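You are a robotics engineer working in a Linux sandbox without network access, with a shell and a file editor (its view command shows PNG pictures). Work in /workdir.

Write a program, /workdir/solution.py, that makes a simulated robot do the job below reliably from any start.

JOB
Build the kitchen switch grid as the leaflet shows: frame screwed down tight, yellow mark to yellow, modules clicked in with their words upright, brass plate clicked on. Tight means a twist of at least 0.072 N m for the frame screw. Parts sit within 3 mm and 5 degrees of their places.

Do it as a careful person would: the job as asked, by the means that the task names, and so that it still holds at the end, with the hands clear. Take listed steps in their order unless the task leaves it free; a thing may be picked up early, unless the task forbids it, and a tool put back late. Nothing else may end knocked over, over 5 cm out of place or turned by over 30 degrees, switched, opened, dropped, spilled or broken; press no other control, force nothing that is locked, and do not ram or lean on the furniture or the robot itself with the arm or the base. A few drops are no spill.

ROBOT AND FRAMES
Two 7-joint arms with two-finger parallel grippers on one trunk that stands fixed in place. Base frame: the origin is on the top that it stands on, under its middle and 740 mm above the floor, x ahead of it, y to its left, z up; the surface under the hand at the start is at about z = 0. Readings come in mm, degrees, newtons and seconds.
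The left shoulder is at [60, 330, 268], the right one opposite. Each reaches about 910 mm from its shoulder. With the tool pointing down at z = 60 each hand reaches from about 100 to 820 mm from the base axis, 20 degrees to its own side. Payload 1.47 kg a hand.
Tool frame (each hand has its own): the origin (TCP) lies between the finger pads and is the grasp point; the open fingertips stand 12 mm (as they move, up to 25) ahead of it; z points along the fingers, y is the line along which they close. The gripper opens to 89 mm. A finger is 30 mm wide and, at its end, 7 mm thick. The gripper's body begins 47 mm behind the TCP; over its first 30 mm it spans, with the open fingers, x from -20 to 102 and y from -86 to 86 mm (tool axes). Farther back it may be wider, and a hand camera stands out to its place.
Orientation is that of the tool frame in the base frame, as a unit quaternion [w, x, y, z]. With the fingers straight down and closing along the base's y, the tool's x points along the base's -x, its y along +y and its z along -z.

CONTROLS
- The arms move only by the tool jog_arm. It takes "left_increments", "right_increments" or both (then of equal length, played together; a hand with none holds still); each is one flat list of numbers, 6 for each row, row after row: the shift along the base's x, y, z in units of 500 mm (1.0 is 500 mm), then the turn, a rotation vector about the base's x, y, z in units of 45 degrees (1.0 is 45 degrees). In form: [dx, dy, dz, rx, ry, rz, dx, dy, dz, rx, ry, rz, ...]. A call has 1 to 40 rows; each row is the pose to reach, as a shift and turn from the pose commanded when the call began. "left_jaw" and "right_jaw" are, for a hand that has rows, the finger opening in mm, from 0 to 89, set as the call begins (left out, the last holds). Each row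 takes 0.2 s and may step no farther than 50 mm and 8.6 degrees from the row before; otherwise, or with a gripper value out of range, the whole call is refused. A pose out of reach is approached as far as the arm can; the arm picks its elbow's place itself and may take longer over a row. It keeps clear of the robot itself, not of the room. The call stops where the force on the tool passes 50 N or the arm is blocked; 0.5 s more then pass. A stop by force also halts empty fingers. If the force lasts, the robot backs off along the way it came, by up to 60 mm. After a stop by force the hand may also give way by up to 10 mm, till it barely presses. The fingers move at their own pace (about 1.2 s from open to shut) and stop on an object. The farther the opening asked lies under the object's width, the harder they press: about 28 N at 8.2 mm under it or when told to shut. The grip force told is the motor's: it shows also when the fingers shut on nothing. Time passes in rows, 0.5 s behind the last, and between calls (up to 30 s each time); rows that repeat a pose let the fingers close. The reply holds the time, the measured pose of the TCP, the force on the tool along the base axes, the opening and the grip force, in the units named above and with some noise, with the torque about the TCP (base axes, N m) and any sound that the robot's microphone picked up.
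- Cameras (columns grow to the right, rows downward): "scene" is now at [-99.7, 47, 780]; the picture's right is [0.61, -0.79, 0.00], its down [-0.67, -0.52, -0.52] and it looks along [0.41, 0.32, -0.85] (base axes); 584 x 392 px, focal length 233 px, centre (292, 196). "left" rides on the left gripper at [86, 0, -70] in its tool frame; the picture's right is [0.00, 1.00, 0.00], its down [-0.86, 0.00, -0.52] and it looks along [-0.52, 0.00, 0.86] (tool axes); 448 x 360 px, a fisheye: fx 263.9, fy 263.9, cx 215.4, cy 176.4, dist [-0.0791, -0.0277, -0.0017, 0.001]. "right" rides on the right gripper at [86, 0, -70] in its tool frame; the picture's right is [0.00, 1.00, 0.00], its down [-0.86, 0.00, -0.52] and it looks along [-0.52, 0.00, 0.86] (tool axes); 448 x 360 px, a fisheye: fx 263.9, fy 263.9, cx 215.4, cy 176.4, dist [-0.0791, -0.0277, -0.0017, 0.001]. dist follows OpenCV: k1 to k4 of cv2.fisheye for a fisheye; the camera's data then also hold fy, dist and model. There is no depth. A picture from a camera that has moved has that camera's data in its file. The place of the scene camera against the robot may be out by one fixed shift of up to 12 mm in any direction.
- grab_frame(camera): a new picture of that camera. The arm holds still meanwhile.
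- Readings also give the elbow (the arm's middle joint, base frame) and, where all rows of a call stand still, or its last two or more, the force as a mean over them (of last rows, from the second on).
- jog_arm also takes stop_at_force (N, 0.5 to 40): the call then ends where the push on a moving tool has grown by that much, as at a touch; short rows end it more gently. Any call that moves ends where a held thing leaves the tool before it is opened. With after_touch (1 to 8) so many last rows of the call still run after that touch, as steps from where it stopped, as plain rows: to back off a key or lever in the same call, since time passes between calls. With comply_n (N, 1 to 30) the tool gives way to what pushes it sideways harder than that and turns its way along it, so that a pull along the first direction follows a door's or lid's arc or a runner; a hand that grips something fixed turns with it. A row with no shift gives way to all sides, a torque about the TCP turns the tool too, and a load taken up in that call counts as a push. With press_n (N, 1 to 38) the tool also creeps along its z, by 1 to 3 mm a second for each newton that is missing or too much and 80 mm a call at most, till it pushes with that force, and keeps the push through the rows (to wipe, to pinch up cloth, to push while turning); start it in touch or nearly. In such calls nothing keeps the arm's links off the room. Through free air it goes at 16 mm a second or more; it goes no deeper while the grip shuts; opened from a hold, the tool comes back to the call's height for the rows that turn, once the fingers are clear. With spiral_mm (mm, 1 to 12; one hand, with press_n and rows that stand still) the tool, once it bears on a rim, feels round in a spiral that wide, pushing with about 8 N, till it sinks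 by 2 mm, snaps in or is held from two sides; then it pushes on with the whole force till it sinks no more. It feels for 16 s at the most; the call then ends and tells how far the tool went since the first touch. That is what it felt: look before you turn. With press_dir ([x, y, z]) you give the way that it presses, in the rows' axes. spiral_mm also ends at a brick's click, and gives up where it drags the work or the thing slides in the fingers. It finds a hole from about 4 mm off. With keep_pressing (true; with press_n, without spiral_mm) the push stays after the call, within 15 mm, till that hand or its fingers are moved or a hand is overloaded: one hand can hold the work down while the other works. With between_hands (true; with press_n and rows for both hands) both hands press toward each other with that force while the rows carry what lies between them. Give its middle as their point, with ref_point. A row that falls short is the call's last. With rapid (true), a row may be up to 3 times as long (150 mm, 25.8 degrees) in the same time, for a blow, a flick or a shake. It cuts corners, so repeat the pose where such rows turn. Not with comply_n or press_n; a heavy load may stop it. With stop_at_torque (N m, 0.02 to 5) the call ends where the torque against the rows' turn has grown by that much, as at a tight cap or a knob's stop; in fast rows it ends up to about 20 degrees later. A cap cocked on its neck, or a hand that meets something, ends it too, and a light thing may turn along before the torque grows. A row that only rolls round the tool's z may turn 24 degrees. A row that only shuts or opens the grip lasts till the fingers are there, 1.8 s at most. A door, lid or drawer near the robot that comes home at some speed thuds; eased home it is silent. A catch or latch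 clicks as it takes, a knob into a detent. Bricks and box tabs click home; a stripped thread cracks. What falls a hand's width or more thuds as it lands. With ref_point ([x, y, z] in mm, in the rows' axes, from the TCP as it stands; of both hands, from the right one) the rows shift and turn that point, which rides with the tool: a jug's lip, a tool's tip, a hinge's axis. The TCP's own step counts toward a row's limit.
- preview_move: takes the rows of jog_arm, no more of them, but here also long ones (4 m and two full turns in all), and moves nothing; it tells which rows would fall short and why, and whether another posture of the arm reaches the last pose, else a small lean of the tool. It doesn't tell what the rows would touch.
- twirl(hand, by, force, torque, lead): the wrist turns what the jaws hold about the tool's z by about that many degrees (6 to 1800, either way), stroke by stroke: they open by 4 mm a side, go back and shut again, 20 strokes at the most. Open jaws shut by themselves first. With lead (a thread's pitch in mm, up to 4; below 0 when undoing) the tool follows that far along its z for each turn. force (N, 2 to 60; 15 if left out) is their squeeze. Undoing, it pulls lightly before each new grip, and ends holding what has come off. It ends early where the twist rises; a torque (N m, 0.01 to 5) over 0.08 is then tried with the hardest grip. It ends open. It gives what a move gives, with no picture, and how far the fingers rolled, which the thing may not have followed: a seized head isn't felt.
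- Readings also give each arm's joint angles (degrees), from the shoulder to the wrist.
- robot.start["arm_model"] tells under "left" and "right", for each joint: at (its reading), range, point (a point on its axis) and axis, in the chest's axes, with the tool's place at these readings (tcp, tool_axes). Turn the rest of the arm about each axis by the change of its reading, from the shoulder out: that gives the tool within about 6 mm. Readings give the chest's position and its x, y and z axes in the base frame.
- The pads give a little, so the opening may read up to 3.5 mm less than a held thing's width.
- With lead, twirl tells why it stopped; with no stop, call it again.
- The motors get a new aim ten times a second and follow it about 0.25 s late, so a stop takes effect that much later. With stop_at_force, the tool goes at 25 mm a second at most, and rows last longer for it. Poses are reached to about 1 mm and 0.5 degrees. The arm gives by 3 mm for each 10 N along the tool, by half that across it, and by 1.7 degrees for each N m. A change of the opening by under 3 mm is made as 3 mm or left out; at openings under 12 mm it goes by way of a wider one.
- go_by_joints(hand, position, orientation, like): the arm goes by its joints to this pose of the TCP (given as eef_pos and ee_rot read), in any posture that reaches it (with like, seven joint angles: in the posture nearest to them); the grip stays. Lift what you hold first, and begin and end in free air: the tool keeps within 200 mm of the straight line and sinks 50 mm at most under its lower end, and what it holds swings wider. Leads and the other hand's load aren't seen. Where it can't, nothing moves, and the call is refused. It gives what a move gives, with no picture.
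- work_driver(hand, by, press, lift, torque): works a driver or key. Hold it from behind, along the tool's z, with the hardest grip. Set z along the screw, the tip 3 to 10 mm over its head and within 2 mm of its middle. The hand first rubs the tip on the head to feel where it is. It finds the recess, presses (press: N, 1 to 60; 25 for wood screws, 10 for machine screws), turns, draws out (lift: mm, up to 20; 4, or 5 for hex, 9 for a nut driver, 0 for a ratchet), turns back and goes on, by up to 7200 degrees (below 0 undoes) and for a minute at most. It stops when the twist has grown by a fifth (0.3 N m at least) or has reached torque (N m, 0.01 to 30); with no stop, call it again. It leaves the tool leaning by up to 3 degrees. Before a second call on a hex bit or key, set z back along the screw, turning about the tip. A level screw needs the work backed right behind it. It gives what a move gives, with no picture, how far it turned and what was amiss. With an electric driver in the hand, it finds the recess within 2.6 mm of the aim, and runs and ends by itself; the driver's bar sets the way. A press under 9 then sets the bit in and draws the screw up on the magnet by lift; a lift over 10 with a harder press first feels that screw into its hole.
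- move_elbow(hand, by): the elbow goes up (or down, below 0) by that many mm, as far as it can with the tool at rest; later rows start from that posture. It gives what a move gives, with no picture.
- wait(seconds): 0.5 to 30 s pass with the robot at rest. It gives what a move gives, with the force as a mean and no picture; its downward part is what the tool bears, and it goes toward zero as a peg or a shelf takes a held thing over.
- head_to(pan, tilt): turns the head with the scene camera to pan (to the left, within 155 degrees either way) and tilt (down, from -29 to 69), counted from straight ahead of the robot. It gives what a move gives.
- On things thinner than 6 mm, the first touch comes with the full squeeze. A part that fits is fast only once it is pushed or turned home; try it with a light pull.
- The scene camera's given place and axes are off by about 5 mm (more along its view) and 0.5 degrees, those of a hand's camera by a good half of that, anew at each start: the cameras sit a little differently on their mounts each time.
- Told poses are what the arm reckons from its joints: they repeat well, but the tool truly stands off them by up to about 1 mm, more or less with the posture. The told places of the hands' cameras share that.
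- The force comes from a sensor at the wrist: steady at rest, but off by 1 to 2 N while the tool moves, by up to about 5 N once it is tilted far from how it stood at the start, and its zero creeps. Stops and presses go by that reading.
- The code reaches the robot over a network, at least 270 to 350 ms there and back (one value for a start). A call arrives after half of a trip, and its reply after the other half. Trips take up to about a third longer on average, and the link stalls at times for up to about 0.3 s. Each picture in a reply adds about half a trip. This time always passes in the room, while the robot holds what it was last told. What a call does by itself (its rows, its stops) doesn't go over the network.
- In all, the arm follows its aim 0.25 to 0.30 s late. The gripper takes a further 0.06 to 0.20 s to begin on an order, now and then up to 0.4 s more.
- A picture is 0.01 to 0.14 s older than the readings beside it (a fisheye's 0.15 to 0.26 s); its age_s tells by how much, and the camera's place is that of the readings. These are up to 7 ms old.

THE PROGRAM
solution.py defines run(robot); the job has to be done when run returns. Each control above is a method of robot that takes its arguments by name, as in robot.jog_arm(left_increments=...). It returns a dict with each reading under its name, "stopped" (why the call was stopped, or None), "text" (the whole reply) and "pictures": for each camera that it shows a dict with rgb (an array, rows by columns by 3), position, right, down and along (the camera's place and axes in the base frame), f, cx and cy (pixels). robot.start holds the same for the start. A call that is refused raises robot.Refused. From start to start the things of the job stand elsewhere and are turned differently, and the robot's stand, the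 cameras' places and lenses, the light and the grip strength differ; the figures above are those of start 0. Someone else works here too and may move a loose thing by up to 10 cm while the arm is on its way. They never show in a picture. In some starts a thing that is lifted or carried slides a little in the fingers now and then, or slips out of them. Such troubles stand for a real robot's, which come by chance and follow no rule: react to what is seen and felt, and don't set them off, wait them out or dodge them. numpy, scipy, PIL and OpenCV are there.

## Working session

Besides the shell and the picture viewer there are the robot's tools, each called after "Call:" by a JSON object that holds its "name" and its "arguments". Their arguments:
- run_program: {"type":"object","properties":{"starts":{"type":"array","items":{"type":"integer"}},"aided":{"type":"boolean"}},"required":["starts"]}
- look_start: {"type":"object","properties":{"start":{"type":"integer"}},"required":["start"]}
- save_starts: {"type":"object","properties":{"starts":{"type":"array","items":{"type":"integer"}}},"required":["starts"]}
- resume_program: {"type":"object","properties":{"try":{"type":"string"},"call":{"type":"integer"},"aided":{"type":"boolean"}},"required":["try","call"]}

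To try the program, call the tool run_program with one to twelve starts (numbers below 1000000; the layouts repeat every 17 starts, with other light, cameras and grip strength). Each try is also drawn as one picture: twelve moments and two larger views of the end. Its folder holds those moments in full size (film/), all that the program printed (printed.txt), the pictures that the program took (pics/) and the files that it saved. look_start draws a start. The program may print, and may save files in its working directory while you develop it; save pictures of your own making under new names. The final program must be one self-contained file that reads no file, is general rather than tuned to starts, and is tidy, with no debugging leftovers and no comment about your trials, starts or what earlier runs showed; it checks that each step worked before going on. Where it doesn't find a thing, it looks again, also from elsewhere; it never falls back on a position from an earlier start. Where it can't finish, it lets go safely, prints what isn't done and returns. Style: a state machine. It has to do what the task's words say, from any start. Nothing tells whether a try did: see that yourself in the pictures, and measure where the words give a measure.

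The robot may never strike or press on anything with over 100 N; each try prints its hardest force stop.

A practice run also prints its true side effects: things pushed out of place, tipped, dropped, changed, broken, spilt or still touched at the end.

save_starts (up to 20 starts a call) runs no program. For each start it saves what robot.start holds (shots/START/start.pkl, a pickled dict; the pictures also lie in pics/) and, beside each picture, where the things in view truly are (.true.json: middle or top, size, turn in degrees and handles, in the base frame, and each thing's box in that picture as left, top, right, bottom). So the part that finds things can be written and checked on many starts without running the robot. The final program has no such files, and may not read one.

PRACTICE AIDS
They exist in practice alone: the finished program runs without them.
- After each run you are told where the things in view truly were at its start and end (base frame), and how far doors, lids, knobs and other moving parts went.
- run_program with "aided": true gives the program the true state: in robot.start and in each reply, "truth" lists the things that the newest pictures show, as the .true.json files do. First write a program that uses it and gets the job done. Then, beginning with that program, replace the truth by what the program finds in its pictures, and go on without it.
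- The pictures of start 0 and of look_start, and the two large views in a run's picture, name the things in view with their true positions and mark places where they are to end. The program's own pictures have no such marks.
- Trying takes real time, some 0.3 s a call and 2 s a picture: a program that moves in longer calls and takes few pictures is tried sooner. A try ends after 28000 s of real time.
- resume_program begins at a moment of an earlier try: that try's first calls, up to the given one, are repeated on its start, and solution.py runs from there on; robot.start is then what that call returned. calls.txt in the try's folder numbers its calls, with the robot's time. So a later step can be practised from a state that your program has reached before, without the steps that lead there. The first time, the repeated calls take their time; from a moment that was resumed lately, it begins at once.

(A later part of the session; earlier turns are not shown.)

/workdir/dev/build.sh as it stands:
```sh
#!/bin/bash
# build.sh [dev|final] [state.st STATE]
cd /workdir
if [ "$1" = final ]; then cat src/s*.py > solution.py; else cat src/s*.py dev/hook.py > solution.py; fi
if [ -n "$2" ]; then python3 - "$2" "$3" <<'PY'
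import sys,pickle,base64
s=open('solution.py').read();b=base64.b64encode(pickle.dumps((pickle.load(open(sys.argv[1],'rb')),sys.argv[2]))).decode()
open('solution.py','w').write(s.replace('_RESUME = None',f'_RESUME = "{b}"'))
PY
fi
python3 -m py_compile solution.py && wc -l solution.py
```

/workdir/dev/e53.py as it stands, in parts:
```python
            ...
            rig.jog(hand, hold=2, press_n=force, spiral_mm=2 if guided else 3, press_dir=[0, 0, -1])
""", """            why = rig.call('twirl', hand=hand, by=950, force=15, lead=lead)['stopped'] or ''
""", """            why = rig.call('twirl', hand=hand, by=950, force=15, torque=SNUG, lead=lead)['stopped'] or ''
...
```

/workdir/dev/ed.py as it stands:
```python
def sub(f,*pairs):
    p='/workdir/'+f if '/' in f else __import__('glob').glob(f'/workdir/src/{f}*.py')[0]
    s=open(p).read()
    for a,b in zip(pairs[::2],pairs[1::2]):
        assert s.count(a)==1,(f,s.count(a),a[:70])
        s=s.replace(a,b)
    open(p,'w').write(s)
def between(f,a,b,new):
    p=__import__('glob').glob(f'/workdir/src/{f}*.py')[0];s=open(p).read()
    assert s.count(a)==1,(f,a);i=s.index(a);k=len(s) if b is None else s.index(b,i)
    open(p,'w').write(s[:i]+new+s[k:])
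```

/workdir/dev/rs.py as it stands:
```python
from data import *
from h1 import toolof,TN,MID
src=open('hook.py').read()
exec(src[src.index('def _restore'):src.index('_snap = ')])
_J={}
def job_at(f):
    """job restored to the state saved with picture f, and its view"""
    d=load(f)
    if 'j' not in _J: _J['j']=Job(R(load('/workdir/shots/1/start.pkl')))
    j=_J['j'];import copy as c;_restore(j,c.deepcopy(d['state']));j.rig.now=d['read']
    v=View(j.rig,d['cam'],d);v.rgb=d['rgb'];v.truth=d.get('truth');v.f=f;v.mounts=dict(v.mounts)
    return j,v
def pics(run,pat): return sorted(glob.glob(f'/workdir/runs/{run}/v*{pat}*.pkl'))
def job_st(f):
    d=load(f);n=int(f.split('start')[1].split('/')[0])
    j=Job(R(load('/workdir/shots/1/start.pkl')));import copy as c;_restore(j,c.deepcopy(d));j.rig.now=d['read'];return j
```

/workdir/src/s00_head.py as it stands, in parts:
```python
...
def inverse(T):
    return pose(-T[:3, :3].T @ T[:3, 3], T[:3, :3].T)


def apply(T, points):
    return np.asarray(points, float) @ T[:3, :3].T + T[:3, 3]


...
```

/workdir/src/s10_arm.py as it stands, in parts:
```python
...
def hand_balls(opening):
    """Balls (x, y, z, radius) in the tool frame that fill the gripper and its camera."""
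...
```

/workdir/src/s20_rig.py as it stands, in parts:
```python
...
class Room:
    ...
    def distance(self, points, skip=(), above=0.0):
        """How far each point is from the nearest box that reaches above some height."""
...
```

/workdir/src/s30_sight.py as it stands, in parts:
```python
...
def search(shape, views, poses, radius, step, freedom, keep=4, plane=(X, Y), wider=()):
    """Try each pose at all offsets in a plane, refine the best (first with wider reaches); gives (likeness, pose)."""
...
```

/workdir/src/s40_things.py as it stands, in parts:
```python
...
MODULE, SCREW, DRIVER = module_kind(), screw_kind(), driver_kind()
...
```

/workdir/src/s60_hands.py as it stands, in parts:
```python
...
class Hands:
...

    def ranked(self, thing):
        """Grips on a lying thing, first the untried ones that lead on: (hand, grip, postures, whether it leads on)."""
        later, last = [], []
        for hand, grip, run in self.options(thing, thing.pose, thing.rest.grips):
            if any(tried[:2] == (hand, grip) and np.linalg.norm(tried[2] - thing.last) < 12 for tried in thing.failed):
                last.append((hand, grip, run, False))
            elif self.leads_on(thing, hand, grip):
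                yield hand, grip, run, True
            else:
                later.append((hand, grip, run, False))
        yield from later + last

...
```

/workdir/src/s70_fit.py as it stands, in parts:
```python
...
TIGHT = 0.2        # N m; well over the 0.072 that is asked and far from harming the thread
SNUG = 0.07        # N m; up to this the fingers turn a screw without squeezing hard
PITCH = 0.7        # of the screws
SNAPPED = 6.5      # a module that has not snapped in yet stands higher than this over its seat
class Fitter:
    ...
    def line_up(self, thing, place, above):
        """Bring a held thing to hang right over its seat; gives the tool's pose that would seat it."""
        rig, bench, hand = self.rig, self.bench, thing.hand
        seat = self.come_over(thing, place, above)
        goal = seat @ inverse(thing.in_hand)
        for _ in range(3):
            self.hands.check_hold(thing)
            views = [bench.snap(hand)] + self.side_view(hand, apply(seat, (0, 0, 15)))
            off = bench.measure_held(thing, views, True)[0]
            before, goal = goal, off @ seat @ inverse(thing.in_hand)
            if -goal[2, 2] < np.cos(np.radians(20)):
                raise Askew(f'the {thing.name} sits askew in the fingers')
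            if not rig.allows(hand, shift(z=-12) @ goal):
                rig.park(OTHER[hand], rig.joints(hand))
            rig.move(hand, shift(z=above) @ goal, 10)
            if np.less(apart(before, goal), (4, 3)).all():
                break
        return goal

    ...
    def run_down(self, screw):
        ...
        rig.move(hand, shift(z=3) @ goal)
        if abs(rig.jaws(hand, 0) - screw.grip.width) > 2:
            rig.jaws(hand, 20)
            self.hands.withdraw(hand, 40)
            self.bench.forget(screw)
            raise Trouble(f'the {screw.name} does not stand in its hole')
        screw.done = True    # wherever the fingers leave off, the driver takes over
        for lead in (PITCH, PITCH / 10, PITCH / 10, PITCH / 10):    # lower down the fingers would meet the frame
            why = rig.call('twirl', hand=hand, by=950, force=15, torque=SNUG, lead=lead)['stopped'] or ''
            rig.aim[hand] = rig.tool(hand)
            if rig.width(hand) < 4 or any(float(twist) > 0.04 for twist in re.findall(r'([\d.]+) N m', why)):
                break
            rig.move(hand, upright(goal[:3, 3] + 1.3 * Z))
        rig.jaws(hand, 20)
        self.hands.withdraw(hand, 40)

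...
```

```bash
cd /workdir; grep -n "twirl\|work_\|TROUBLE\|==\|DROP\|held\|spiral\|word\|settle" runs/058_start126/log.txt | cut -c1-300 | head -150
```

```text
1:== fit_leftscrew call 0 cpu 1
10:   held vs nominal [0.4, -0.0, -0.3, 0.0, -0.3, 0.0] change [0.2, 0.0, 0.3, 0.0, 0.3, -0.0] offs [[0.0, -0.4, 1.4, 0.02], [-0.2, -0.1, -0.4, -0.08]] like [0.3, 0.35]
14:  12 t246 jog_a l {'press_n': 3, 'spiral_mm': 2, 'press_dir': [0, 0, -1], 'd': [0.0, 0.0, 0.0, 0.0, 0.0, 0.0]} [340.0, 5.5, 87.8] F [0.6, -0.6, -0.1] Tz 0.0 w 8.7 stopped in row 3 (left hand): it sank and bears again, or is held from two sides; the commanded pose is now th the left tool went sinc
16:== secure_leftscrew call 13 cpu 1
21:  18 t316 twirl l {'by': 950, 'force': 15, 'torque': 0.07, 'lead': 0.7} [340.3, 5.1, 88.4] F [-0.2, 0.1, -0.1] Tz -0.01 w 14.5  [26.0, 6.0, 24.0, 137.0, -3.0, 38.0, -59.0] fingers rolled: 950.0 strokes: 7
23:  20 t376 twirl l {'by': 950, 'force': 15, 'torque': 0.07, 'lead': 0.07} [340.7, 5.6, 88.1] F [-0.2, 0.1, -0.2] Tz 0.0 w 14.7 the twist at the wrist rose to the torque asked for [25.0, 6.0, 24.0, 136.0, -4.0, 39.0, -14.0] fingers rolled: 725.0 strokes: 7
25:  22 t390 twirl l {'by': 950, 'force': 15, 'torque': 0.07, 'lead': 0.07} [340.6, 4.9, 88.6] F [-0.3, 0.1, -0.1] Tz -0.01 w 14.7 the twist at the wrist rose to the torque asked for [25.0, 6.0, 24.0, 136.0, -4.0, 39.0, -19.0] fingers rolled: 2.0 strokes: 2
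27:  24 t394 twirl l {'by': 950, 'force': 15, 'torque': 0.07, 'lead': 0.07} [339.7, 4.5, 90.9] F [-0.3, 0.1, 0.4] Tz 0.0 w 0.0 the grip shut on nothing [25.0, 5.0, 24.0, 136.0, -4.0, 39.0, -19.0] fingers rolled: 0.0 strokes: 0
30:== pick_rightscrew call 26 cpu 2
38:   settle 0.78 rest 0 [0.8, 0.8, 0.0] 80
44:== hand_over_rightscrew call 37 cpu 4
50:   held vs nominal [-0.7, 0.0, 0.7, -0.0, 0.6, -0.0] change [1.0, 0.0, 0.3, -0.0, 0.6, 0.0] offs [[-0.0, -0.0, -0.0, 0.0], [0.3, -0.4, -0.0, -0.0]] like [0.0, 0.26]
56:== fit_rightscrew call 47 cpu 5
65:   held vs nominal [-0.2, 0.0, -0.8, -0.0, 0.8, 0.0] change [-0.0, 0.0, 0.8, 0.0, 0.8, -0.0] offs [[-0.4, -0.1, 0.3, 0.18], [-0.1, -0.5, 0.7, 0.17]] like [0.5, 0.42]
69:  59 t473 jog_a r {'press_n': 3, 'spiral_mm': 2, 'press_dir': [0, 0, -1], 'd': [0.0, 0.0, 0.0, 0.0, 0.0, 0.0]} [340.2, -105.7, 88.1] F [-0.2, 0.9, 0.8] Tz 0.01 w 8.7 stopped in row 3 (right hand): it sank and bears again, or is held from two sides; the commanded pose is now t the right tool went 
71:== secure_rightscrew call 60 cpu 6
76:  65 t544 twirl r {'by': 950, 'force': 15, 'torque': 0.07, 'lead': 0.7} [340.2, -106.4, 87.3] F [-0.3, 0.1, 0.0] Tz 0.01 w 14.5  [22.0, -8.0, 17.0, 152.0, 4.0, 35.0, 26.0] fingers rolled: 950.0 strokes: 7
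78:  67 t603 twirl r {'by': 950, 'force': 15, 'torque': 0.07, 'lead': 0.07} [340.2, -106.2, 87.5] F [-0.3, 0.1, -0.2] Tz 0.01 w 14.7 the twist at the wrist rose to the torque asked for [24.0, -7.0, 14.0, 150.0, 4.0, 37.0, -38.0] fingers rolled: 697.0 strokes: 7
80:  69 t607 twirl r {'by': 950, 'force': 15, 'torque': 0.07, 'lead': 0.07} [338.8, -107.4, 90.2] F [-0.2, 0.2, 0.2] Tz 0.01 w 0.0 the grip shut on nothing [24.0, -8.0, 14.0, 151.0, 3.0, 37.0, -38.0] fingers rolled: 0.0 strokes: 0
83:== pick_screwdriver call 71 cpu 6
89:   settle 0.6 rest 0 [-1.8, 0.8, 0.0] 149
94:== hand_over_screwdriver call 79 cpu 7
101:   held vs nominal [0.0, -0.3, 0.5, -0.0, -0.1, -0.1] change [0.9, -0.4, -0.0, -0.1, -0.1, 0.0] offs [[-0.0, -0.0, -0.0, 0.0], [0.2, -0.3, -0.1, -0.06]] like [0.53, 0.53]
107:== fit_screwdriver call 90 cpu 8
115:   held vs nominal [-0.5, 0.1, -0.4, -0.1, -0.1, 0.0] change [0.8, 0.2, 0.4, 0.1, -0.1, -0.0] offs [[-0.1, -0.9, 0.8, 0.16], [-0.0, -0.2, -0.2, 0.13]] like [0.46, 0.55]
118:  100 t705 work_ l {'by': 2400, 'press': 10, 'lift': 4, 'torque': 0.2} [337.2, 3.1, 243.8] F [-0.9, 0.5, 0.0] Tz 0.02 w 32.9 the bit has left its recess turned: 316.0
126:   held vs nominal [3.2, -0.0, 0.5, -0.1, -9.7, -0.0] change [26.0, 0.1, 1.6, 0.1, -9.6, 0.0] offs [[-0.2, -1.1, 0.3, 0.13], [-0.4, -0.2, -0.0, 0.14]] like [0.34, 0.5]
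133:   held vs nominal [3.0, 0.0, 0.1, -0.0, -9.6, -0.0] change [-0.2, -0.3, 0.4, -0.1, 0.1, 0.0] offs [[0.2, -1.2, 0.8, 0.16], [-0.2, -0.3, -0.0, 0.1]] like [0.34, 0.53]
136:  116 t762 work_ l {'by': 2400, 'press': 10, 'lift': 4, 'torque': 0.2} [326.7, 24.1, 243.9] F [-0.7, 0.3, 0.4] Tz 0.02 w 32.4 the twist has grown turned: 117.0
146:   held vs nominal [3.4, 0.2, 0.9, 0.3, -9.1, 0.0] change [-1.8, -0.7, -0.7, -0.3, 0.4, -0.0] offs [[0.4, -0.8, 0.0, 0.12], [0.0, 0.2, -0.2, 0.09]] like [0.32, 0.15]
150:  129 t853 work_ l {'by': 2400, 'press': 10, 'lift': 4, 'torque': 0.2} [319.4, -74.5, 244.8] F [-1.0, 0.4, -1.4] Tz 0.02 w 32.0  turned: 41.0
158:   held vs nominal [3.2, 0.1, 0.5, 0.2, -13.9, 0.0] change [15.2, 0.1, 1.0, 0.1, -4.8, -0.0] offs [[0.2, -1.1, 0.0, 0.08], [-0.0, 0.3, -0.3, 0.15]] like [0.33, 0.35]
165:   held vs nominal [3.2, 0.0, 0.6, 0.1, -14.0, 0.0] change [0.2, 0.2, -0.1, 0.1, -0.1, -0.0] offs [[0.4, -0.8, 0.2, 0.07], [-0.1, 0.3, -0.2, 0.15]] like [0.31, 0.42]
168:  145 t909 work_ l {'by': 2400, 'press': 10, 'lift': 4, 'torque': 0.2} [329.6, -85.9, 237.2] F [-0.5, 0.2, -1.6] Tz 0.01 w 32.0 the bit has slid off the head turned: 0.0
176:   held vs nominal [4.1, 0.0, 0.8, 0.1, -13.2, 0.0] change [-3.4, -0.1, 0.0, -0.0, 0.8, -0.0] offs [[0.4, -0.9, 0.2, 0.09], [0.0, 0.2, -0.1, 0.14]] like [0.4, 0.24]
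179:  155 t935 work_ l {'by': 2400, 'press': 10, 'lift': 4, 'torque': 0.2} [323.8, -84.7, 242.4] F [-1.0, -0.1, -0.6] Tz 0.0 w 32.0 the bit has left its recess turned: 35.0
189:   held vs nominal [5.4, -0.1, 0.3, 0.1, -20.0, 0.0] change [19.8, 0.1, 1.9, 0.1, -6.7, -0.0] offs [[0.4, -1.1, 0.4, 0.11], [0.0, 0.2, -0.2, 0.12]] like [0.29, 0.37]
198:   held vs nominal [4.6, 0.1, 1.0, 0.2, -19.8, 0.0] change [-0.0, -0.2, -0.9, -0.1, 0.2, 0.0] offs [[0.3, -0.7, 0.3, 0.04], [-0.4, 0.7, -0.1, 0.18]] like [0.32, 0.53]
201:  175 t978 work_ l {'by': 2400, 'press': 10, 'lift': 4, 'torque': 0.2} [337.0, -97.6, 231.0] F [-0.5, 0.4, -1.8] Tz 0.01 w 32.0 the work gives way under the push turned: 51.0
203:!! TROUBLE Trouble the right screw does not come tight
204:== recover_screwdriver call 176 cpu 13
206:== fit_screwdriver call 177 cpu 13
213:   held vs nominal [4.9, 0.1, 1.1, 0.2, -19.8, 0.0] change [-0.2, -0.0, -0.0, -0.0, -0.0, 0.0] offs [[0.4, -0.8, 0.2, 0.08], [-0.3, 0.7, -0.0, 0.17]] like [0.34, 0.53]
216:  186 t1018 work_ l {'by': 2400, 'press': 10, 'lift': 4, 'torque': 0.2} [338.0, -97.4, 228.3] F [-0.6, 0.3, -1.8] Tz 0.0 w 32.0 the bit has slid off the head turned: 51.0
224:   held vs nominal [5.3, -0.1, 1.5, 0.1, -20.4, 0.0] change [1.2, 0.2, -0.3, 0.1, -0.5, -0.0] offs [[0.4, -0.9, 0.2, 0.07], [-0.3, 0.7, -0.0, 0.18]] like [0.29, 0.53]
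225:!! TROUBLE Askew the screwdriver sits askew in the fingers
226:== recover_screwdriver call 193 cpu 14
228:== shift_screwdriver call 194 cpu 14
234:   held vs nominal [5.3, -0.1, 1.1, 0.1, -22.1, 0.0] change [5.4, -0.1, 0.4, 0.0, -1.7, -0.0] offs [[0.0, -0.0, -0.0, -0.04], [0.6, 0.6, 0.2, -0.11]] like [0.28, 0.57]
246:   settle 0.59 rest 0 [-1.0, -2.9, 0.7] -1
247:== pick_screwdriver call 210 cpu 20
253:   settle 0.59 rest 0 [0.1, -0.2, 0.0] -1
258:== hand_over_screwdriver call 218 cpu 24
265:   held vs nominal [-1.2, -0.0, 0.8, -0.0, -0.9, 0.1] change [3.0, 0.3, 1.4, 0.1, -0.9, -0.0] offs [[-0.0, -0.0, -0.0, 0.0], [-0.2, -0.3, 0.0, -0.01]] like [0.58, 0.53]
271:== fit_screwdriver call 229 cpu 25
278:   held vs nominal [0.7, -0.2, 0.5, 0.2, 0.8, 0.0] change [-3.2, -0.9, -0.5, -0.2, 0.8, -0.0] offs [[0.5, -0.6, -0.2, 0.07], [0.1, 0.3, -0.2, 0.14]] like [0.48, 0.4]
281:  238 t1148 work_ l {'by': 2400, 'press': 10, 'lift': 4, 'torque': 0.2} [340.6, -102.2, 245.5] F [-0.5, 0.4, -0.7] Tz -0.01 w 33.6 the twist has grown turned: 4.0
283:== hand_over_screwdriver call 239 cpu 25
290:   held vs nominal [0.9, -0.3, 0.2, 0.2, -2.1, 0.0] change [8.6, -0.0, 0.5, 0.0, -2.9, -0.0] offs [[-0.0, -0.0, -0.0, 0.01], [-0.3, 0.5, 0.1, -0.02]] like [0.54, 0.48]
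297:== put_back_screwdriver call 251 cpu 30
304:   settle 0.57 rest 0 [4.2, -1.1, 0.9] 149
305:== pick_ovenswitch call 257 cpu 32
311:   settle 0.52 rest 0 [-0.1, -0.6, -0.2] 153
316:== hand_over_ovenswitch call 265 cpu 34
325:   held vs nominal [-0.7, -0.0, 1.9, -0.1, 1.2, 0.0] change [-1.4, -0.0, -0.6, -0.0, 1.2, -0.1] offs [[-0.0, 0.0, 0.0, -0.0], [-0.5, -0.5, 0.3, -0.01]] like [0.53, 0.49]
331:== fit_ovenswitch call 278 cpu 35
339:   held vs nominal [1.5, -0.1, 3.9, -0.1, -1.4, 0.1] change [-0.8, -0.0, -3.9, 0.1, -1.4, -0.1] offs [[0.0, -0.6, 0.8, 0.09], [-0.7, 0.4, -0.0, 0.07]] like [0.52, 0.32]
346:   held vs nominal [1.2, -0.1, 4.2, -0.1, -0.9, 0.1] change [0.1, -0.0, -0.2, 0.0, 0.5, 0.0] offs [[-0.1, -0.6, 0.5, 0.02], [-0.6, 0.5, -0.0, 0.09]] like [0.52, 0.36]
350:   word 4.28
352:## DROP oven switch 2.0 [373.2, -15.2, 105.6]
356:!! TROUBLE Trouble DROP
357:== recover_ovenswitch call 298 cpu 36
360:== find_ovenswitch call 300 cpu 36
365:   settle 0.37 rest 0 [-4.0, -2.5, -9.4] -118
368:   settle 0.5 rest 0 [0.2, 0.3, 0.0] -118
369:== pick_ovenswitch call 306 cpu 47
375:   settle 0.51 rest 0 [-0.2, -0.1, 0.1] -118
380:== hand_over_ovenswitch call 314 cpu 59
386:   held vs nominal [0.1, 0.0, 0.3, -0.1, -0.6, -0.1] change [-0.1, -0.0, 0.0, 0.0, 0.6, 0.1] offs [[0.0, 0.0, 0.0, 0.0], [0.5, -0.3, -0.2, 0.03]] like [0.4, 0.5]
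392:== fit_ovenswitch call 324 cpu 60
400:   held vs nominal [1.1, -0.0, -0.6, -0.1, -2.1, 0.1] change [-0.1, -0.0, 0.6, 0.1, -2.1, -0.1] offs [[0.3, -0.8, 0.5, 0.03], [-0.2, 0.4, -0.1, 0.09]] like [0.52, 0.31]
404:   word 4.53
406:## DROP oven switch 2.0 [376.1, -26.6, 103.5]
410:!! TROUBLE Trouble DROP
411:== recover_ovenswitch call 338 cpu 60
414:== find_ovenswitch call 340 cpu 60
419:   settle 0.36 rest 0 [2.1, 1.9, -9.4] -128
422:   settle 0.47 rest 0 [0.2, 0.0, 0.0] -128
423:== pick_ovenswitch call 346 cpu 71
429:   settle 0.53 rest 0 [-0.2, 0.2, 0.2] -128
434:== hand_over_ovenswitch call 354 cpu 81
440:   held vs nominal [-2.3, 0.1, -0.4, 0.0, 1.2, -0.0] change [-0.2, -0.1, 2.0, 0.0, -1.2, 0.0] offs [[-0.0, 0.0, 0.0, -0.0], [0.2, -0.9, 0.4, -0.0]] like [0.49, 0.53]
446:== fit_ovenswitch call 364 cpu 82
454:   held vs nominal [0.2, -0.1, -0.4, 0.1, 0.5, -0.0] change [-0.5, -0.1, 0.4, -0.1, 0.5, 0.0] offs [[0.1, -0.5, 0.4, 0.03], [-0.2, 0.5, -0.0, 0.15]] like [0.51, 0.28]
458:   word -2.95
469:   held vs nominal [1.4, -0.0, 5.0, 9.1, -0.1, -179.7] change [-1.9, -0.1, -5.2, -0.1, 6.3, -0.1] offs [[-0.1, -0.5, 1.2, 0.15], [-0.4, 0.8, -0.3, 0.05]] like [0.47, 0.32]
476:   held vs nominal [1.6, -0.0, 3.8, 8.3, -0.1, -179.7] change [0.4, -0.1, 1.2, -0.0, -0.5, -0.0] offs [[-0.0, -0.5, 0.8, 0.17], [-0.2, 0.6, -0.3, 0.06]] like [0.47, 0.32]
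480:  393 t1503 jog_a l {'press_n': 8, 'spiral_mm': 3, 'press_dir': [0, 0, -1], 'd': [0.0, 0.0, 0.0, 0.0, 0.0, 0.0]} [371.2, -18.4, 103.8] F [-0.5, 1.0, -0.8] Tz 0.0 w 32.0 stopped in row 3 (left hand): it sank and bears again, or is held from two sides; the commanded pose is now th the left tool we
488:== pick_hobswitch call 400 cpu 84
494:   settle 0.52 rest 0 [0.3, 0.5, -0.0] 130
499:== hand_over_hobswitch call 408 cpu 86
507:   held vs nominal [-1.0, 0.0, 0.5, -0.1, 0.7, 0.0] change [-0.8, -0.0, 0.7, -0.0, -0.7, 0.0] offs [[-0.0, 0.0, 0.0, -0.0], [0.1, -1.0, 0.4, -0.0]] like [0.48, 0.52]
513:== fit_hobswitch call 420 cpu 87
521:   held vs nominal [-0.4, -0.0, 5.4, -0.0, 4.2, 0.0] change [-1.6, -0.0, -5.3, 0.0, 4.2, -0.0] offs [[0.4, -0.5, 0.9, 0.09], [-0.3, 0.4, -0.2, 0.06]] like [0.43, 0.29]
528:   held vs nominal [0.2, -0.0, 4.9, -0.1, 2.4, 0.1] change [0.2, 0.0, 0.5, 0.1, -1.8, -0.0] offs [[0.1, -0.6, 0.8, 0.0], [-0.2, 0.7, -0.2, 0.09]] like [0.47, 0.33]
532:   word 5.52
534:## DROP hob switch 2.0 [365.8, -52.4, 96.4]
538:!! TROUBLE Trouble DROP
539:== recover_hobswitch call 440 cpu 88
542:== find_hobswitch call 442 cpu 88
547:   settle 0.35 rest 0 [7.8, -6.4, -21.4] 104
548:   settle 0.36 rest 4 [-13.5, 1.8, -30.1] -93
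549:   settle 0.33 rest 0 [-8.1, 7.8, -21.4] 90
552:   settle 0.39 rest 2 [-0.5, -8.9, 5.4] 101
553:== pick_hobswitch call 448 cpu 107
559:   settle 0.4 rest 2 [-3.8, -0.5, 12.1] 103
565:== fit_hobswitch call 457 cpu 116
572:   held vs nominal [0.9, 0.0, -2.0, 0.0, -1.3, -0.1] change [-0.2, 0.0, 2.0, -0.0, -1.3, 0.1] offs [[-0.4, 0.2, 0.5, 0.19], [0.2, -0.4, -0.3, 0.19]] like [0.46, 0.29]
576:   word 5.1
578:## DROP hob switch 2.0 [367.8, -46.8, 93.9]
582:!! TROUBLE Trouble DROP
583:== recover_hobswitch call 470 cpu 116
586:== find_hobswitch call 472 cpu 116
591:   settle 0.41 rest 2 [-6.4, 0.3, -3.9] 89
592:   settle 0.35 rest 4 [-11.9, 0.2, -29.1] -94
593:   settle 0.33 rest 4 [-11.5, -1.4, -28.8] -87
596:   settle 0.35 rest 2 [3.8, -2.4, -12.8] 90
597:== pick_hobswitch call 478 cpu 132
603:   settle 0.29 rest 4 [-0.4, -0.2, 1.5] 92
604:!! TROUBLE Trouble the hob switch is not where it was
605:== recover_hobswitch call 482 cpu 141
607:== find_hobswitch call 483 cpu 141
611:   settle 0.43 rest 2 [-4.2, 1.2, -3.9] 89
612:   settle 0.31 rest 4 [-14.1, -3.0, -23.6] -85
613:   settle 0.39 rest 1 [1.3, -14.9, 13.9] -5
614:   settle 0.33 rest 0 [-8.8, -6.5, -21.4] -91
617:   settle 0.41 rest 4 [0.8, 0.0, 0.5] 90
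618:== pick_hobswitch call 488 cpu 160
624:   settle 0.31 rest 2 [0.1, 0.0, -4.9] 90
630:   settle 0.31 rest 2 [-1.1, -0.1, -7.6] 90
637:!! TROUBLE Trouble the fingers close to 0.0 mm on the hob switch
638:== recover_hobswitch call 502 cpu 180
640:== rake_hobswitch call 503 cpu 180
647:== find_hobswitch call 509 cpu 180
651:   settle 0.38 rest 3 [-2.6, -7.9, -15.9] 90
652:   settle 0.32 rest 4 [-11.0, -1.2, -25.3] -86
653:   settle 0.43 rest 2 [-7.2, 10.9, -3.9] 90
654:   settle 0.35 rest 0 [-8.0, -5.5, -21.4] -89
657:   settle 0.39 rest 2 [-2.2, 7.0, 4.6] 90
658:== pick_hobswitch call 514 cpu 199
```

View /workdir/runs/058_start126/film.png

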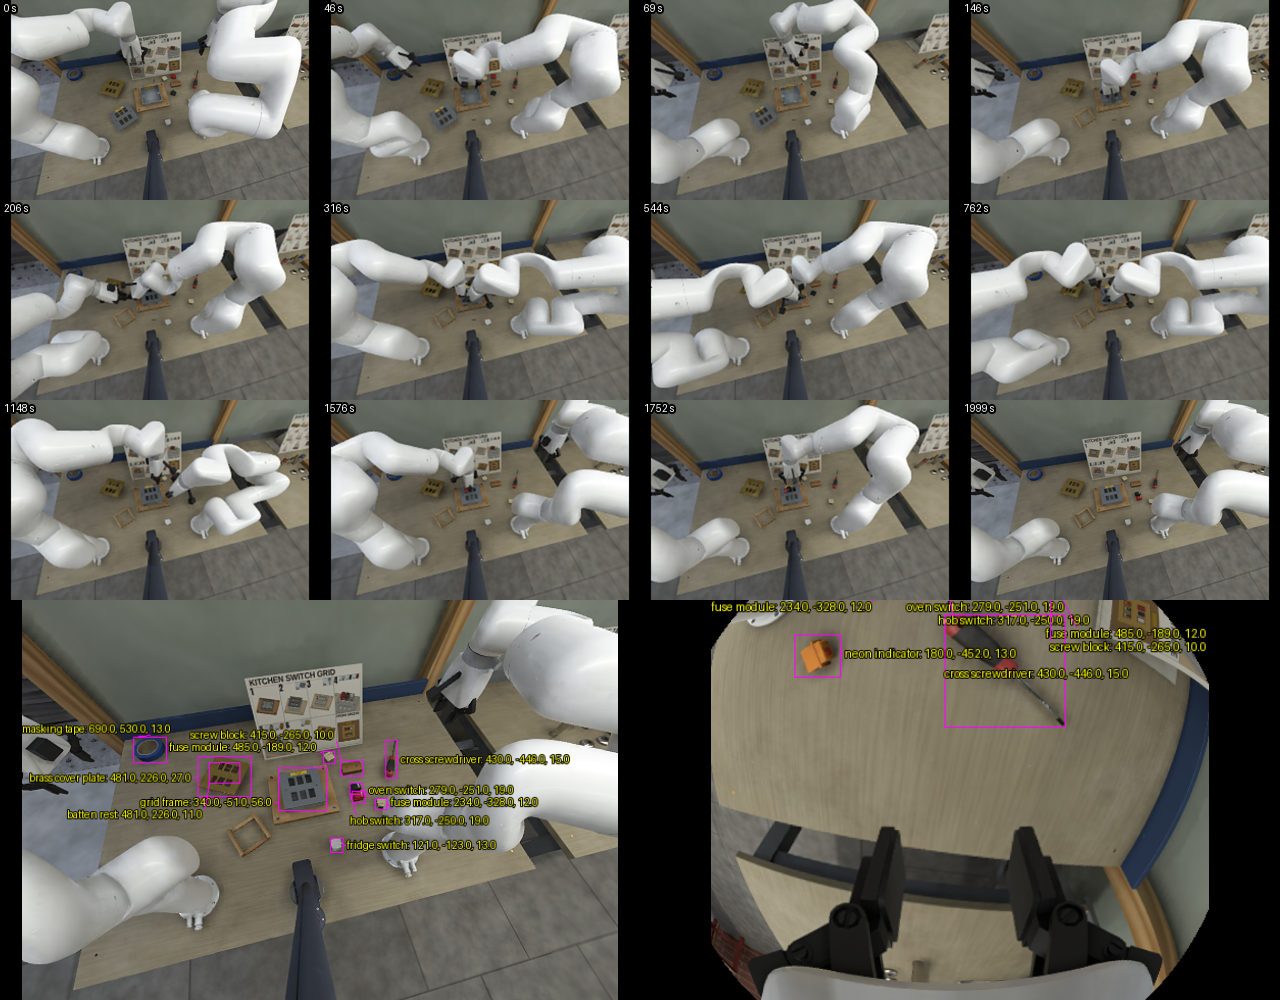

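```bash
cd /workdir; sed -n '480,487p;658,760p' runs/058_start126/log.txt | cut -c1-250
```

```text
  393 t1503 jog_a l {'press_n': 8, 'spiral_mm': 3, 'press_dir': [0, 0, -1], 'd': [0.0, 0.0, 0.0, 0.0, 0.0, 0.0]} [371.2, -18.4, 103.8] F [-0.5, 1.0, -0.8] Tz 0.0 w 32.0 stopped in row 3 (left hand): it sank and bears again, or is held from two sides;
  394 t1505 jog_a l {'press_n': 5, 'comply_n': 2, 'd': [0.0, 0.0, 0.0, 0.0, 0.0, 0.0]} [371.2, -18.5, 103.7] F [-1.3, 2.2, 4.5] Tz -0.01 w 32.0  
  395 t1508 jog_a l {'press_n': 14, 'comply_n': 2, 'd': [0.0, 0.0, 0.0, 0.0, 0.0, 0.0]} [371.4, -18.8, 102.8] F [-1.6, 3.6, 13.9] Tz -0.02 w 32.0  
  396 t1510 jog_a l {'press_n': 26, 'comply_n': 3, 'd': [0.0, 0.0, 0.0, 0.0, 0.0, 0.0]} [371.2, -19.1, 96.0] F [-4.4, 4.9, 25.1] Tz -0.1 w 32.0  heard: snap
  397 t1512 jog_a l {'press_n': 1, 'comply_n': 1, 'd': [0.0, 0.0, 0.0, 0.0, 0.0, 0.0]} [371.1, -19.0, 96.1] F [-0.6, 1.7, 7.1] Tz 0.02 w 32.0  
  398 t1514 jog_a l {'press_n': 1, 'comply_n': 1, 'd': [0.0, 0.0, 0.0, 0.0, 0.0, 0.0]} [371.1, -19.0, 96.1] F [0.4, 1.4, 2.0] Tz -0.01 w 32.0  
  399 t1516 jog_a l {'left_jaw': 42.0, 'd': [0.0, 0.0, 0.0, 0.0, 0.0, 0.0]} [370.0, -18.7, 94.3] F [-0.8, 0.2, -0.9] Tz 0.01 w 42.1  
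  400 t1518 jog_a l {'d': [-1.6, 6.7, 74.7, 0.0, 0.0, 0.0]} [368.5, -11.8, 169.6] F [-0.8, 0.5, -1.0] Tz 0.01 w 42.1  
== pick_hobswitch call 514 cpu 199
  515 t1860 go_by r {} [370.7, 16.6, 159.1] F [-0.4, 1.1, 0.6] Tz 0.05 w 88.8  
  516 t1863 jog_a r {'right_jaw': 46.0, 'd': [0.0, 0.0, 0.0, 0.0, 0.0, 0.0]} [370.6, 16.6, 159.1] F [-0.6, 1.1, 0.6] Tz 0.07 w 46.0  
  517 preview every row is in reach
   grip right fit 32 46 lean 36 [371.2, -45.7, 72.6] True
  518 snap right
   settle 0.43 rest 2 [-0.2, 0.0, 0.2] 90
  519 t1876 jog_a r {'d': [0.3, -22.5, -32.9, -1.1, 0.5, -0.4]} [370.7, -5.9, 125.7] F [-0.4, 1.2, 0.7] Tz 0.06 w 46.0  
  520 t1880 jog_a r {'stop_at_force': 3.0, 'd': [-0.0, -20.9, -28.1, 0.0, 0.0, 0.0]} [370.7, -27.1, 98.4] F [-0.4, 1.2, 0.6] Tz 0.05 w 46.0  
  521 t1882 jog_a r {'right_jaw': 0.0, 'd': [0.0, 0.0, 0.0, 0.0, 0.0, 0.0]} [370.9, -26.9, 98.4] F [1.0, 1.2, 0.7] Tz 0.05 w 32.0  
  522 t1884 jog_a r {'d': [0.0, 26.9, 61.1, 0.0, 0.0, 0.0]} [370.3, 0.1, 159.5] F [-0.3, 1.1, 0.0] Tz 0.03 w 32.0  heard: pop
== fit_hobswitch call 522 cpu 210
  523 t1886 go_by r {} [370.8, -50.6, 152.9] F [0.1, 1.0, 0.2] Tz 0.01 w 32.0  
  524 t1888 jog_a r {'d': [0.2, -0.2, -29.4, -0.2, 0.0, -0.0]} [371.3, -51.1, 123.1] F [0.1, 0.8, 0.2] Tz 0.01 w 32.0  
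  525 snap right
  526 t1890 jog_a l {'left_jaw': 89.0, 'd': [0.0, 0.0, 0.0, 0.0, 0.0, 0.0]} [363.1, 505.9, 295.0] F [-0.4, 0.6, -0.8] Tz -0.01 w 88.8  
  527 t1893 go_by l {} [500.6, -49.1, 229.6] F [-0.6, 0.7, -1.0] Tz 0.02 w 88.8  
  528 snap left
   held vs nominal [-0.3, -0.0, 0.1, -0.0, 1.2, 0.1] change [-0.2, 0.0, -0.1, 0.0, 1.2, -0.1] offs [[-0.4, 0.0, 0.7, 0.24], [0.3, -0.3, -0.2, 0.08]] like [0.21, 0.24]
  529 preview every row is in reach
  530 t1896 jog_a r {'d': [-0.4, 0.4, -5.2, -1.2, 0.1, 0.3]} [370.7, -50.8, 117.9] F [0.1, 0.8, 0.1] Tz 0.01 w 32.0  
  531 snap right
   word 5.61
  532 t1899 jog_a r {'stop_at_force': 3, 'd': [0.0, 0.0, -32.0, -0.0, 0.0, -0.0]} [370.5, -49.9, 109.6] F [0.0, 1.4, 1.5] Tz 0.06 w 32.0 stopped in row 8 (right hand): the force on the tool changed by as much as was asked; the commanded pose now l 
  533 t1909 jog_a r {'press_n': 8, 'spiral_mm': 3, 'press_dir': [0, 0, -1], 'd': [0.0, 0.0, 0.0, 0.0, 0.0, 0.0]} [371.5, -51.0, 104.8] F [-0.2, 1.4, 1.9] Tz -0.01 w 32.0 stopped in row 3 (right hand): it sank and bears again, or is held from two side
  534 t1911 jog_a r {'press_n': 5, 'comply_n': 2, 'd': [0.0, 0.0, 0.0, 0.0, 0.0, 0.0]} [371.6, -51.0, 104.8] F [-0.8, 0.6, 3.6] Tz 0.02 w 32.0  
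  535 t1913 jog_a r {'press_n': 14, 'comply_n': 2, 'd': [0.0, 0.0, 0.0, 0.0, 0.0, 0.0]} [371.3, -51.4, 104.1] F [-1.0, -0.6, 13.4] Tz 0.0 w 32.0  
  536 t1916 jog_a r {'press_n': 26, 'comply_n': 3, 'd': [0.0, 0.0, 0.0, 0.0, 0.0, 0.0]} [371.3, -53.1, 100.3] F [-1.2, -0.6, 23.7] Tz -0.06 w 32.0  
  537 t1919 jog_a r {'press_n': 38, 'comply_n': 3, 'd': [0.0, 0.0, 0.0, 0.0, 0.0, 0.0]} [371.2, -53.3, 99.3] F [-1.5, -1.0, 37.6] Tz -0.16 w 32.0  
  538 t1922 jog_a r {'press_n': 38, 'comply_n': 1.5, 'd': [0.0, 0.0, 0.0, 0.0, 0.0, 0.0]} [371.1, -53.3, 99.1] F [0.9, 0.6, 36.0] Tz -0.11 w 32.0  
  539 t1923 jog_a r {'comply_n': 2, 'd': [-0.0, 0.1, -1.2, 0.0, 0.0, 0.0]} [371.1, -53.3, 99.0] F [0.0, -0.1, 38.2] Tz -0.14 w 32.0  
  540 t1924 jog_a r {'comply_n': 2, 'd': [0.0, 0.0, -0.1, 0.0, 0.0, 0.0]} [371.1, -53.3, 99.0] F [0.0, -0.3, 38.3] Tz -0.11 w 32.0  
  541 t1926 jog_a r {'comply_n': 2, 'd': [0.0, 0.0, 0.0, 0.0, 0.0, 0.0]} [371.1, -53.3, 99.0] F [0.0, -0.2, 38.1] Tz -0.13 w 32.0  
  542 t1928 jog_a r {'press_n': 1, 'comply_n': 1, 'd': [0.0, 0.0, 0.0, 0.0, 0.0, 0.0]} [371.1, -53.1, 99.1] F [0.5, 2.2, 7.3] Tz -0.24 w 32.0  
  543 t1929 jog_a r {'press_n': 1, 'comply_n': 1, 'd': [0.0, 0.0, 0.0, 0.0, 0.0, 0.0]} [371.2, -53.0, 99.1] F [1.6, 0.0, 2.8] Tz -0.18 w 32.0  
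  544 t1931 jog_a r {'stop_at_force': 4, 'd': [0.0, 0.0, 8.0, 0.0, 0.0, 0.0]} [371.3, -52.9, 99.3] F [3.5, 0.0, 1.1] Tz -0.01 w 32.0 stopped in row 3 (right hand): the force on the tool changed by as much as was asked; the commanded pose now l 
  545 t1932 jog_a r {'d': [0.6, -1.2, 40.0, 0.0, 0.0, 0.0]} [370.3, -54.2, 139.3] F [0.1, 1.0, -0.2] Tz 0.01 w 32.0  
  546 t1934 jog_a r {'d': [1.6, 0.1, -0.0, 0.2, -0.4, -0.0]} [372.7, -53.7, 139.2] F [0.3, 0.7, 0.1] Tz 0.02 w 32.0  
!! TROUBLE Trouble the hob switch does not click in
== recover_hobswitch call 546 cpu 210
  547 t1935 wait r {'seconds': 0.5} [372.6, -53.7, 139.1] F [0.2, 0.7, 0.1] Tz 0.01 w 32.0  
== fit_hobswitch call 547 cpu 210
  548 t1936 go_by r {} [371.4, -50.0, 153.0] F [0.2, 1.0, 0.1] Tz 0.01 w 32.0  
  549 t1937 jog_a r {'d': [-0.4, -0.5, -29.4, -0.0, 0.0, 0.2]} [370.7, -51.5, 123.2] F [0.1, 0.8, 0.4] Tz 0.01 w 32.0  
  550 snap right
  551 t1940 jog_a l {'left_jaw': 89.0, 'd': [0.0, 0.0, 0.0, 0.0, 0.0, 0.0]} [500.6, -51.3, 228.5] F [-0.7, 0.9, -0.7] Tz 0.03 w 88.8  
  552 t1942 go_by l {} [499.3, -50.8, 228.7] F [-0.7, 0.7, -0.6] Tz 0.03 w 88.8  
  553 snap left
   held vs nominal [0.1, -0.0, -0.3, 0.0, 1.1, -0.0] change [-0.4, -0.0, 0.5, -0.1, -0.0, 0.1] offs [[-0.3, 0.3, 0.3, 0.26], [0.3, -0.4, -0.2, 0.09]] like [0.15, 0.25]
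  554 preview every row is in reach
  555 t1944 jog_a r {'d': [-0.3, -0.1, -6.1, 0.0, -0.0, 0.2]} [369.9, -50.9, 117.0] F [0.3, 1.0, 0.2] Tz 0.01 w 32.0  
  556 snap right
   word 4.44
  557 t1947 jog_a r {'stop_at_force': 3, 'd': [0.0, 0.0, -32.0, 0.0, -0.0, -0.0]} [369.7, -50.9, 110.1] F [-0.4, 0.9, 0.4] Tz 0.01 w 32.0 stopped in row 7 (right hand): the force on the tool changed by as much as was asked; the commanded pose now l 
  558 t1956 jog_a r {'press_n': 8, 'spiral_mm': 3, 'press_dir': [0, 0, -1], 'd': [0.0, 0.0, 0.0, 0.0, 0.0, 0.0]} [369.5, -51.6, 104.7] F [0.0, 1.0, 1.8] Tz 0.04 w 32.0 stopped in row 3 (right hand): it sank and bears again, or is held from two sides;
  559 t1957 jog_a r {'press_n': 5, 'comply_n': 2, 'd': [0.0, 0.0, 0.0, 0.0, 0.0, 0.0]} [369.6, -51.6, 104.7] F [-0.5, 0.2, 3.4] Tz 0.04 w 32.0  
  560 t1960 jog_a r {'press_n': 14, 'comply_n': 2, 'd': [0.0, 0.0, 0.0, 0.0, 0.0, 0.0]} [370.1, -52.2, 101.6] F [0.1, -1.1, 11.6] Tz 0.12 w 32.0  
  561 t1963 jog_a r {'press_n': 26, 'comply_n': 3, 'd': [0.0, 0.0, 0.0, 0.0, 0.0, 0.0]} [370.6, -52.5, 99.5] F [-2.4, -2.4, 27.0] Tz 0.24 w 32.0  
  562 t1965 jog_a r {'press_n': 38, 'comply_n': 3, 'd': [0.0, 0.0, 0.0, 0.0, 0.0, 0.0]} [370.5, -52.7, 99.0] F [-0.8, 0.8, 35.4] Tz 0.17 w 32.0  
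  563 t1968 jog_a r {'press_n': 38, 'comply_n': 1.5, 'd': [0.0, 0.0, 0.0, 0.0, 0.0, 0.0]} [370.4, -52.7, 98.7] F [0.9, 1.8, 35.9] Tz 0.2 w 32.0  
  564 t1970 jog_a r {'comply_n': 2, 'd': [0.0, 0.0, -1.2, 0.0, 0.0, 0.0]} [370.4, -52.7, 98.6] F [-0.1, 0.8, 38.1] Tz 0.17 w 32.0  
  565 t1971 jog_a r {'comply_n': 2, 'd': [0.0, 0.0, -0.1, 0.1, -0.1, -0.0]} [370.4, -52.7, 98.6] F [0.1, 0.8, 38.0] Tz 0.18 w 32.0  
  566 t1973 jog_a r {'comply_n': 2, 'd': [0.0, 0.0, 0.0, 0.0, 0.0, 0.0]} [370.4, -52.7, 98.5] F [-0.1, 0.9, 37.9] Tz 0.19 w 32.0  
  567 t1974 jog_a r {'press_n': 1, 'comply_n': 1, 'd': [0.0, 0.0, 0.0, 0.0, 0.0, 0.0]} [370.4, -52.5, 98.6] F [1.0, 0.2, 8.6] Tz 0.31 w 32.0  
  568 t1976 jog_a r {'press_n': 1, 'comply_n': 1, 'd': [0.0, 0.0, 0.0, 0.0, 0.0, 0.0]} [370.5, -52.4, 98.8] F [0.2, 2.7, 2.6] Tz 0.25 w 32.0  
  569 t1977 jog_a r {'stop_at_force': 4, 'd': [0.0, 0.0, 8.0, 0.0, 0.0, 0.0]} [370.6, -52.4, 98.8] F [0.7, 2.7, 1.6] Tz 0.04 w 32.0 stopped in row 3 (right hand): the force on the tool changed by as much as was asked; the commanded pose now l 
  570 t1979 jog_a r {'d': [-0.1, -0.6, 40.0, 0.0, 0.0, 0.0]} [370.2, -54.0, 138.9] F [0.3, 0.9, 0.0] Tz 0.01 w 32.0  
!! TROUBLE Trouble the hob switch does not click in
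== give_up_hobswitch call 570 cpu 211
  571 t1982 go_by r {} [314.3, -250.7, 119.0] F [0.0, 1.0, 0.1] Tz 0.01 w 32.0  
  572 t1984 jog_a r {'d': [1.7, 0.4, -54.8, -0.1, -0.1, -0.0]} [316.1, -250.3, 64.4] F [0.4, 1.2, 0.2] Tz 0.01 w 32.0  
  573 t1987 jog_a r {'stop_at_force': 2.5, 'd': [0.0, 0.0, -21.0, -0.0, -0.0, 0.0]} [317.1, -250.1, 50.9] F [0.3, 0.8, 0.8] Tz 0.0 w 32.0 stopped in row 11 (right hand): the force on the tool changed by as much as was asked; the commanded pose now  
  574 t1988 jog_a r {'right_jaw': 46.0, 'd': [0.0, 0.0, 0.0, 0.0, 0.0, 0.0]} [317.2, -250.1, 50.8] F [0.3, 1.1, 0.5] Tz 0.0 w 46.5  
  575 t1990 jog_a r {'d': [-1.4, 0.3, 74.9, 0.0, 0.0, 0.0]} [315.0, -250.0, 126.2] F [0.4, 1.0, 0.4] Tz 0.01 w 46.5  
  576 snap right
   settle 0.45 rest 2 [2.7, 0.3, 0.0] 0
== clear_hobswitch call 576 cpu 213
  577 t1996 go_by l {} [364.5, 504.7, 294.9] F [-0.7, 0.4, -0.5] Tz -0.01 w 88.8  
  578 t1999 go_by r {} [364.1, -505.4, 295.3] F [0.3, 1.0, 0.5] Tz 0.01 w 46.5  
```

```bash
cd /workdir; python3 - <<'EOF'
import glob,re
for f in sorted(glob.glob('runs/0[345]*/log.txt')):
    L=open(f).read().split('\n'); out=[]; h=None
    for l in L:
        m=re.search(r'held vs nominal \[([^\]]*)\]',l)
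        if m: h=[float(x) for x in m.group(1).split(',')]
        if ' work_ ' in l:
            out.append(f"{h[4]:.0f}:"+re.sub(r'.* w [\d.]+ ','',l).replace('the twist has grown','OK').replace(' turned:','')[:40])
    if out: print(f.split('/')[1],' | '.join(out))
EOF
```

```text
031_start19 -0:OK 66.0 | -1:OK 16.0
031_start20 1:OK 3.0 | 0:OK 0.0
031_start21 -0:OK 18.0 | -2:OK 4.0
031_start23 1:OK 16.0 | 1:OK 19.0
031_start24 0:OK 18.0 | -1:OK 18.0 | -1:OK 0.0 | -1:OK 36.0
031_start27 0:OK 30.0 | -1:OK 18.0
031_start31 -1:OK 67.0 | -1:OK 5.0
031_start33 -0:OK 32.0 | -1:OK 18.0
032_start18 0:OK 34.0 | 0:OK 4.0
032_start19 0:OK 33.0 | 0:OK 4.0
032_start21 0:OK 4.0 | 0:OK 4.0
032_start24 1:OK 3.0 | 0:OK 64.0
032_start26 1:OK 4.0 | 1:OK 4.0
032_start30 1:OK 4.0 | 0:OK 17.0
032_start34 2:OK 4.0 | 2:OK 4.0
032_start35 0:OK 20.0 | 0:OK 4.0
032_start36 1:OK 19.0 | 0:OK 20.0
032_start37 1:OK 33.0 | -0:OK 4.0
032_start38 0:OK 32.0 | -1:OK 18.0
033_start39 0:OK 4.0 | 0:OK 20.0
037_start56 1:OK 4.0 | 0:OK 17.0
038_start100 1:OK 50.0 | -0:OK 18.0
038_start101 -0:OK 3.0 | -1:OK 4.0
038_start102 1:OK 18.0 | 1:OK 4.0
038_start103 0:OK 32.0 | 0:OK 4.0
038_start104 0:OK 18.0 | 0:OK 3.0
038_start105 -1:the bit has left its recess 107.0 | -1:OK 17.0 | -3:OK 19.0
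038_start107 0:OK 3.0 | -1:OK 46.0
038_start108 -2:OK 4.0 | -3:OK 65.0
038_start109 -1:OK 20.0 | -0:it turns freely and follows no thread 36 | -0:the bit has found no recess 0.0 | -5:OK 20.0
040_start85 -0:OK 4.0 | -2:OK 19.0
040_start87 1:OK 16.0 | -0:OK 16.0
040_start88 0:OK 31.0 | -2:OK 16.0
040_start95 1:OK 19.0 | 0:OK 19.0
047_start110 1:OK 35.0 | 1:OK 17.0
050_start106 0:OK 35.0 | -0:OK 3.0
050_start110 6:OK 17.0 | 6:OK 16.0
050_start112 2:OK 4.0 | 2:OK 0.0 | 2:OK 4.0
055_start121 0:OK 3.0 | -0:OK 17.0
055_start126 1:OK 18.0 | -0:OK 4.0
058_start126 -0:the bit has left its recess 316.0 | -10:OK 117.0 | -9: 41.0 | -14:the bit has slid off the head 0.0 | -13:the bit has left its recess 35.0 | -20:the work gives way under the push 51.0 | -20:the bit has slid off the head 51.0 | 1:OK 4.0
```

```bash
cd /workdir/dev; cat > e54.py <<'EOF'
from ed import *
sub('s70', "force=15, torque=SNUG, lead=lead", "force=15, lead=lead",
"""SNUG = 0.07        # N m; up to this the fingers turn a screw without squeezing hard
""", "",
"""        goal = seat @ inverse(thing.in_hand)
        for _ in range(3):
""", """        goal = seat @ inverse(thing.in_hand)
        slant = 8 if thing.kind is DRIVER else 20    # the driver has to turn about the wrist's own axis
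        for _ in range(3):
""", "np.cos(np.radians(20)):\n                raise Askew", "np.cos(np.radians(slant)):\n                raise Askew")
sub('s60', """    def ranked(self, thing):
""", """    def catches_seated(self, thing, grip):
        \"\"\"Whether the shutting fingers would also get hold of a module that is in its place already.\"\"\"
        room, balls = self.rig.room, hand_balls(max(0, grip.width - 4))
        others = room.boxes.keys() - {other.name for other in self.bench.things if other.kind is MODULE and other.done}
        return (room.distance(apply(thing.pose @ grip.tool, balls[:, :3]), others) - balls[:, 3]).min() < 0

    def ranked(self, thing):
""", """            if any(tried[:2] == (hand, grip) and np.linalg.norm(tried[2] - thing.last) < 12 for tried in thing.failed):
""", """            if self.catches_seated(thing, grip) or any(
                    tried[:2] == (hand, grip) and np.linalg.norm(tried[2] - thing.last) < 12 for tried in thing.failed):
""")
EOF
python3 e54.py; cd ..; awk 'length>120{print FILENAME": "FNR}' src/*.py; dev/build.sh final; cd dev; cat > q45.py <<'EOF'
from rs import *
j,v=job_at(glob.glob('/workdir/runs/058_start126/v0*pick_hobswitch.pkl')[-1]); t=j.thing
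for h,g,r,l in itertools.islice(j.hands.ranked(t),10): print(h,g.use,g.width,round(g.cost,1),l,j.hands.catches_seated(t,g))
j,v=job_at(sorted(glob.glob('/workdir/runs/058_start126/v0*pick_hobswitch.pkl'))[-1]); t=j.thing
print(t.last)
for h,g,r,l in itertools.islice(j.hands.ranked(t),30): print(h,g.use,g.width,round(g.cost,1),l,j.hands.catches_seated(t,g))
EOF
timeout 120 python3 q45.py; (timeout 200 python3 m2.py 0 2>&1 | tail -5)
```

```text
2275 solution.py
right pass 36 6.0 True False
left pass 36 6.0 True False
right pass 36 8.0 True False
right pass 36 9.0 True False
left pass 36 9.0 True False
left pass 36 8.0 True False
right pass 36 11.0 True False
left pass 36 10.0 True False
right pass 36 12.0 True False
left pass 36 11.0 True False
[371.18 -45.69  72.59]
right fit 32 0.0 False True
left fit 32 0.0 False True
left fit 32 2.0 False True
right fit 32 2.0 False True
The switch grid is built.
0 cpu 14 [291. 300.] lp:1/141/0 lf:3/868/24 rp:1/238/0 rf:1/280/27 sp:1/100/0 sf:1/475/152 sf:1/114/112 sf:1/339/16 sp:1/100/0 | 51
```

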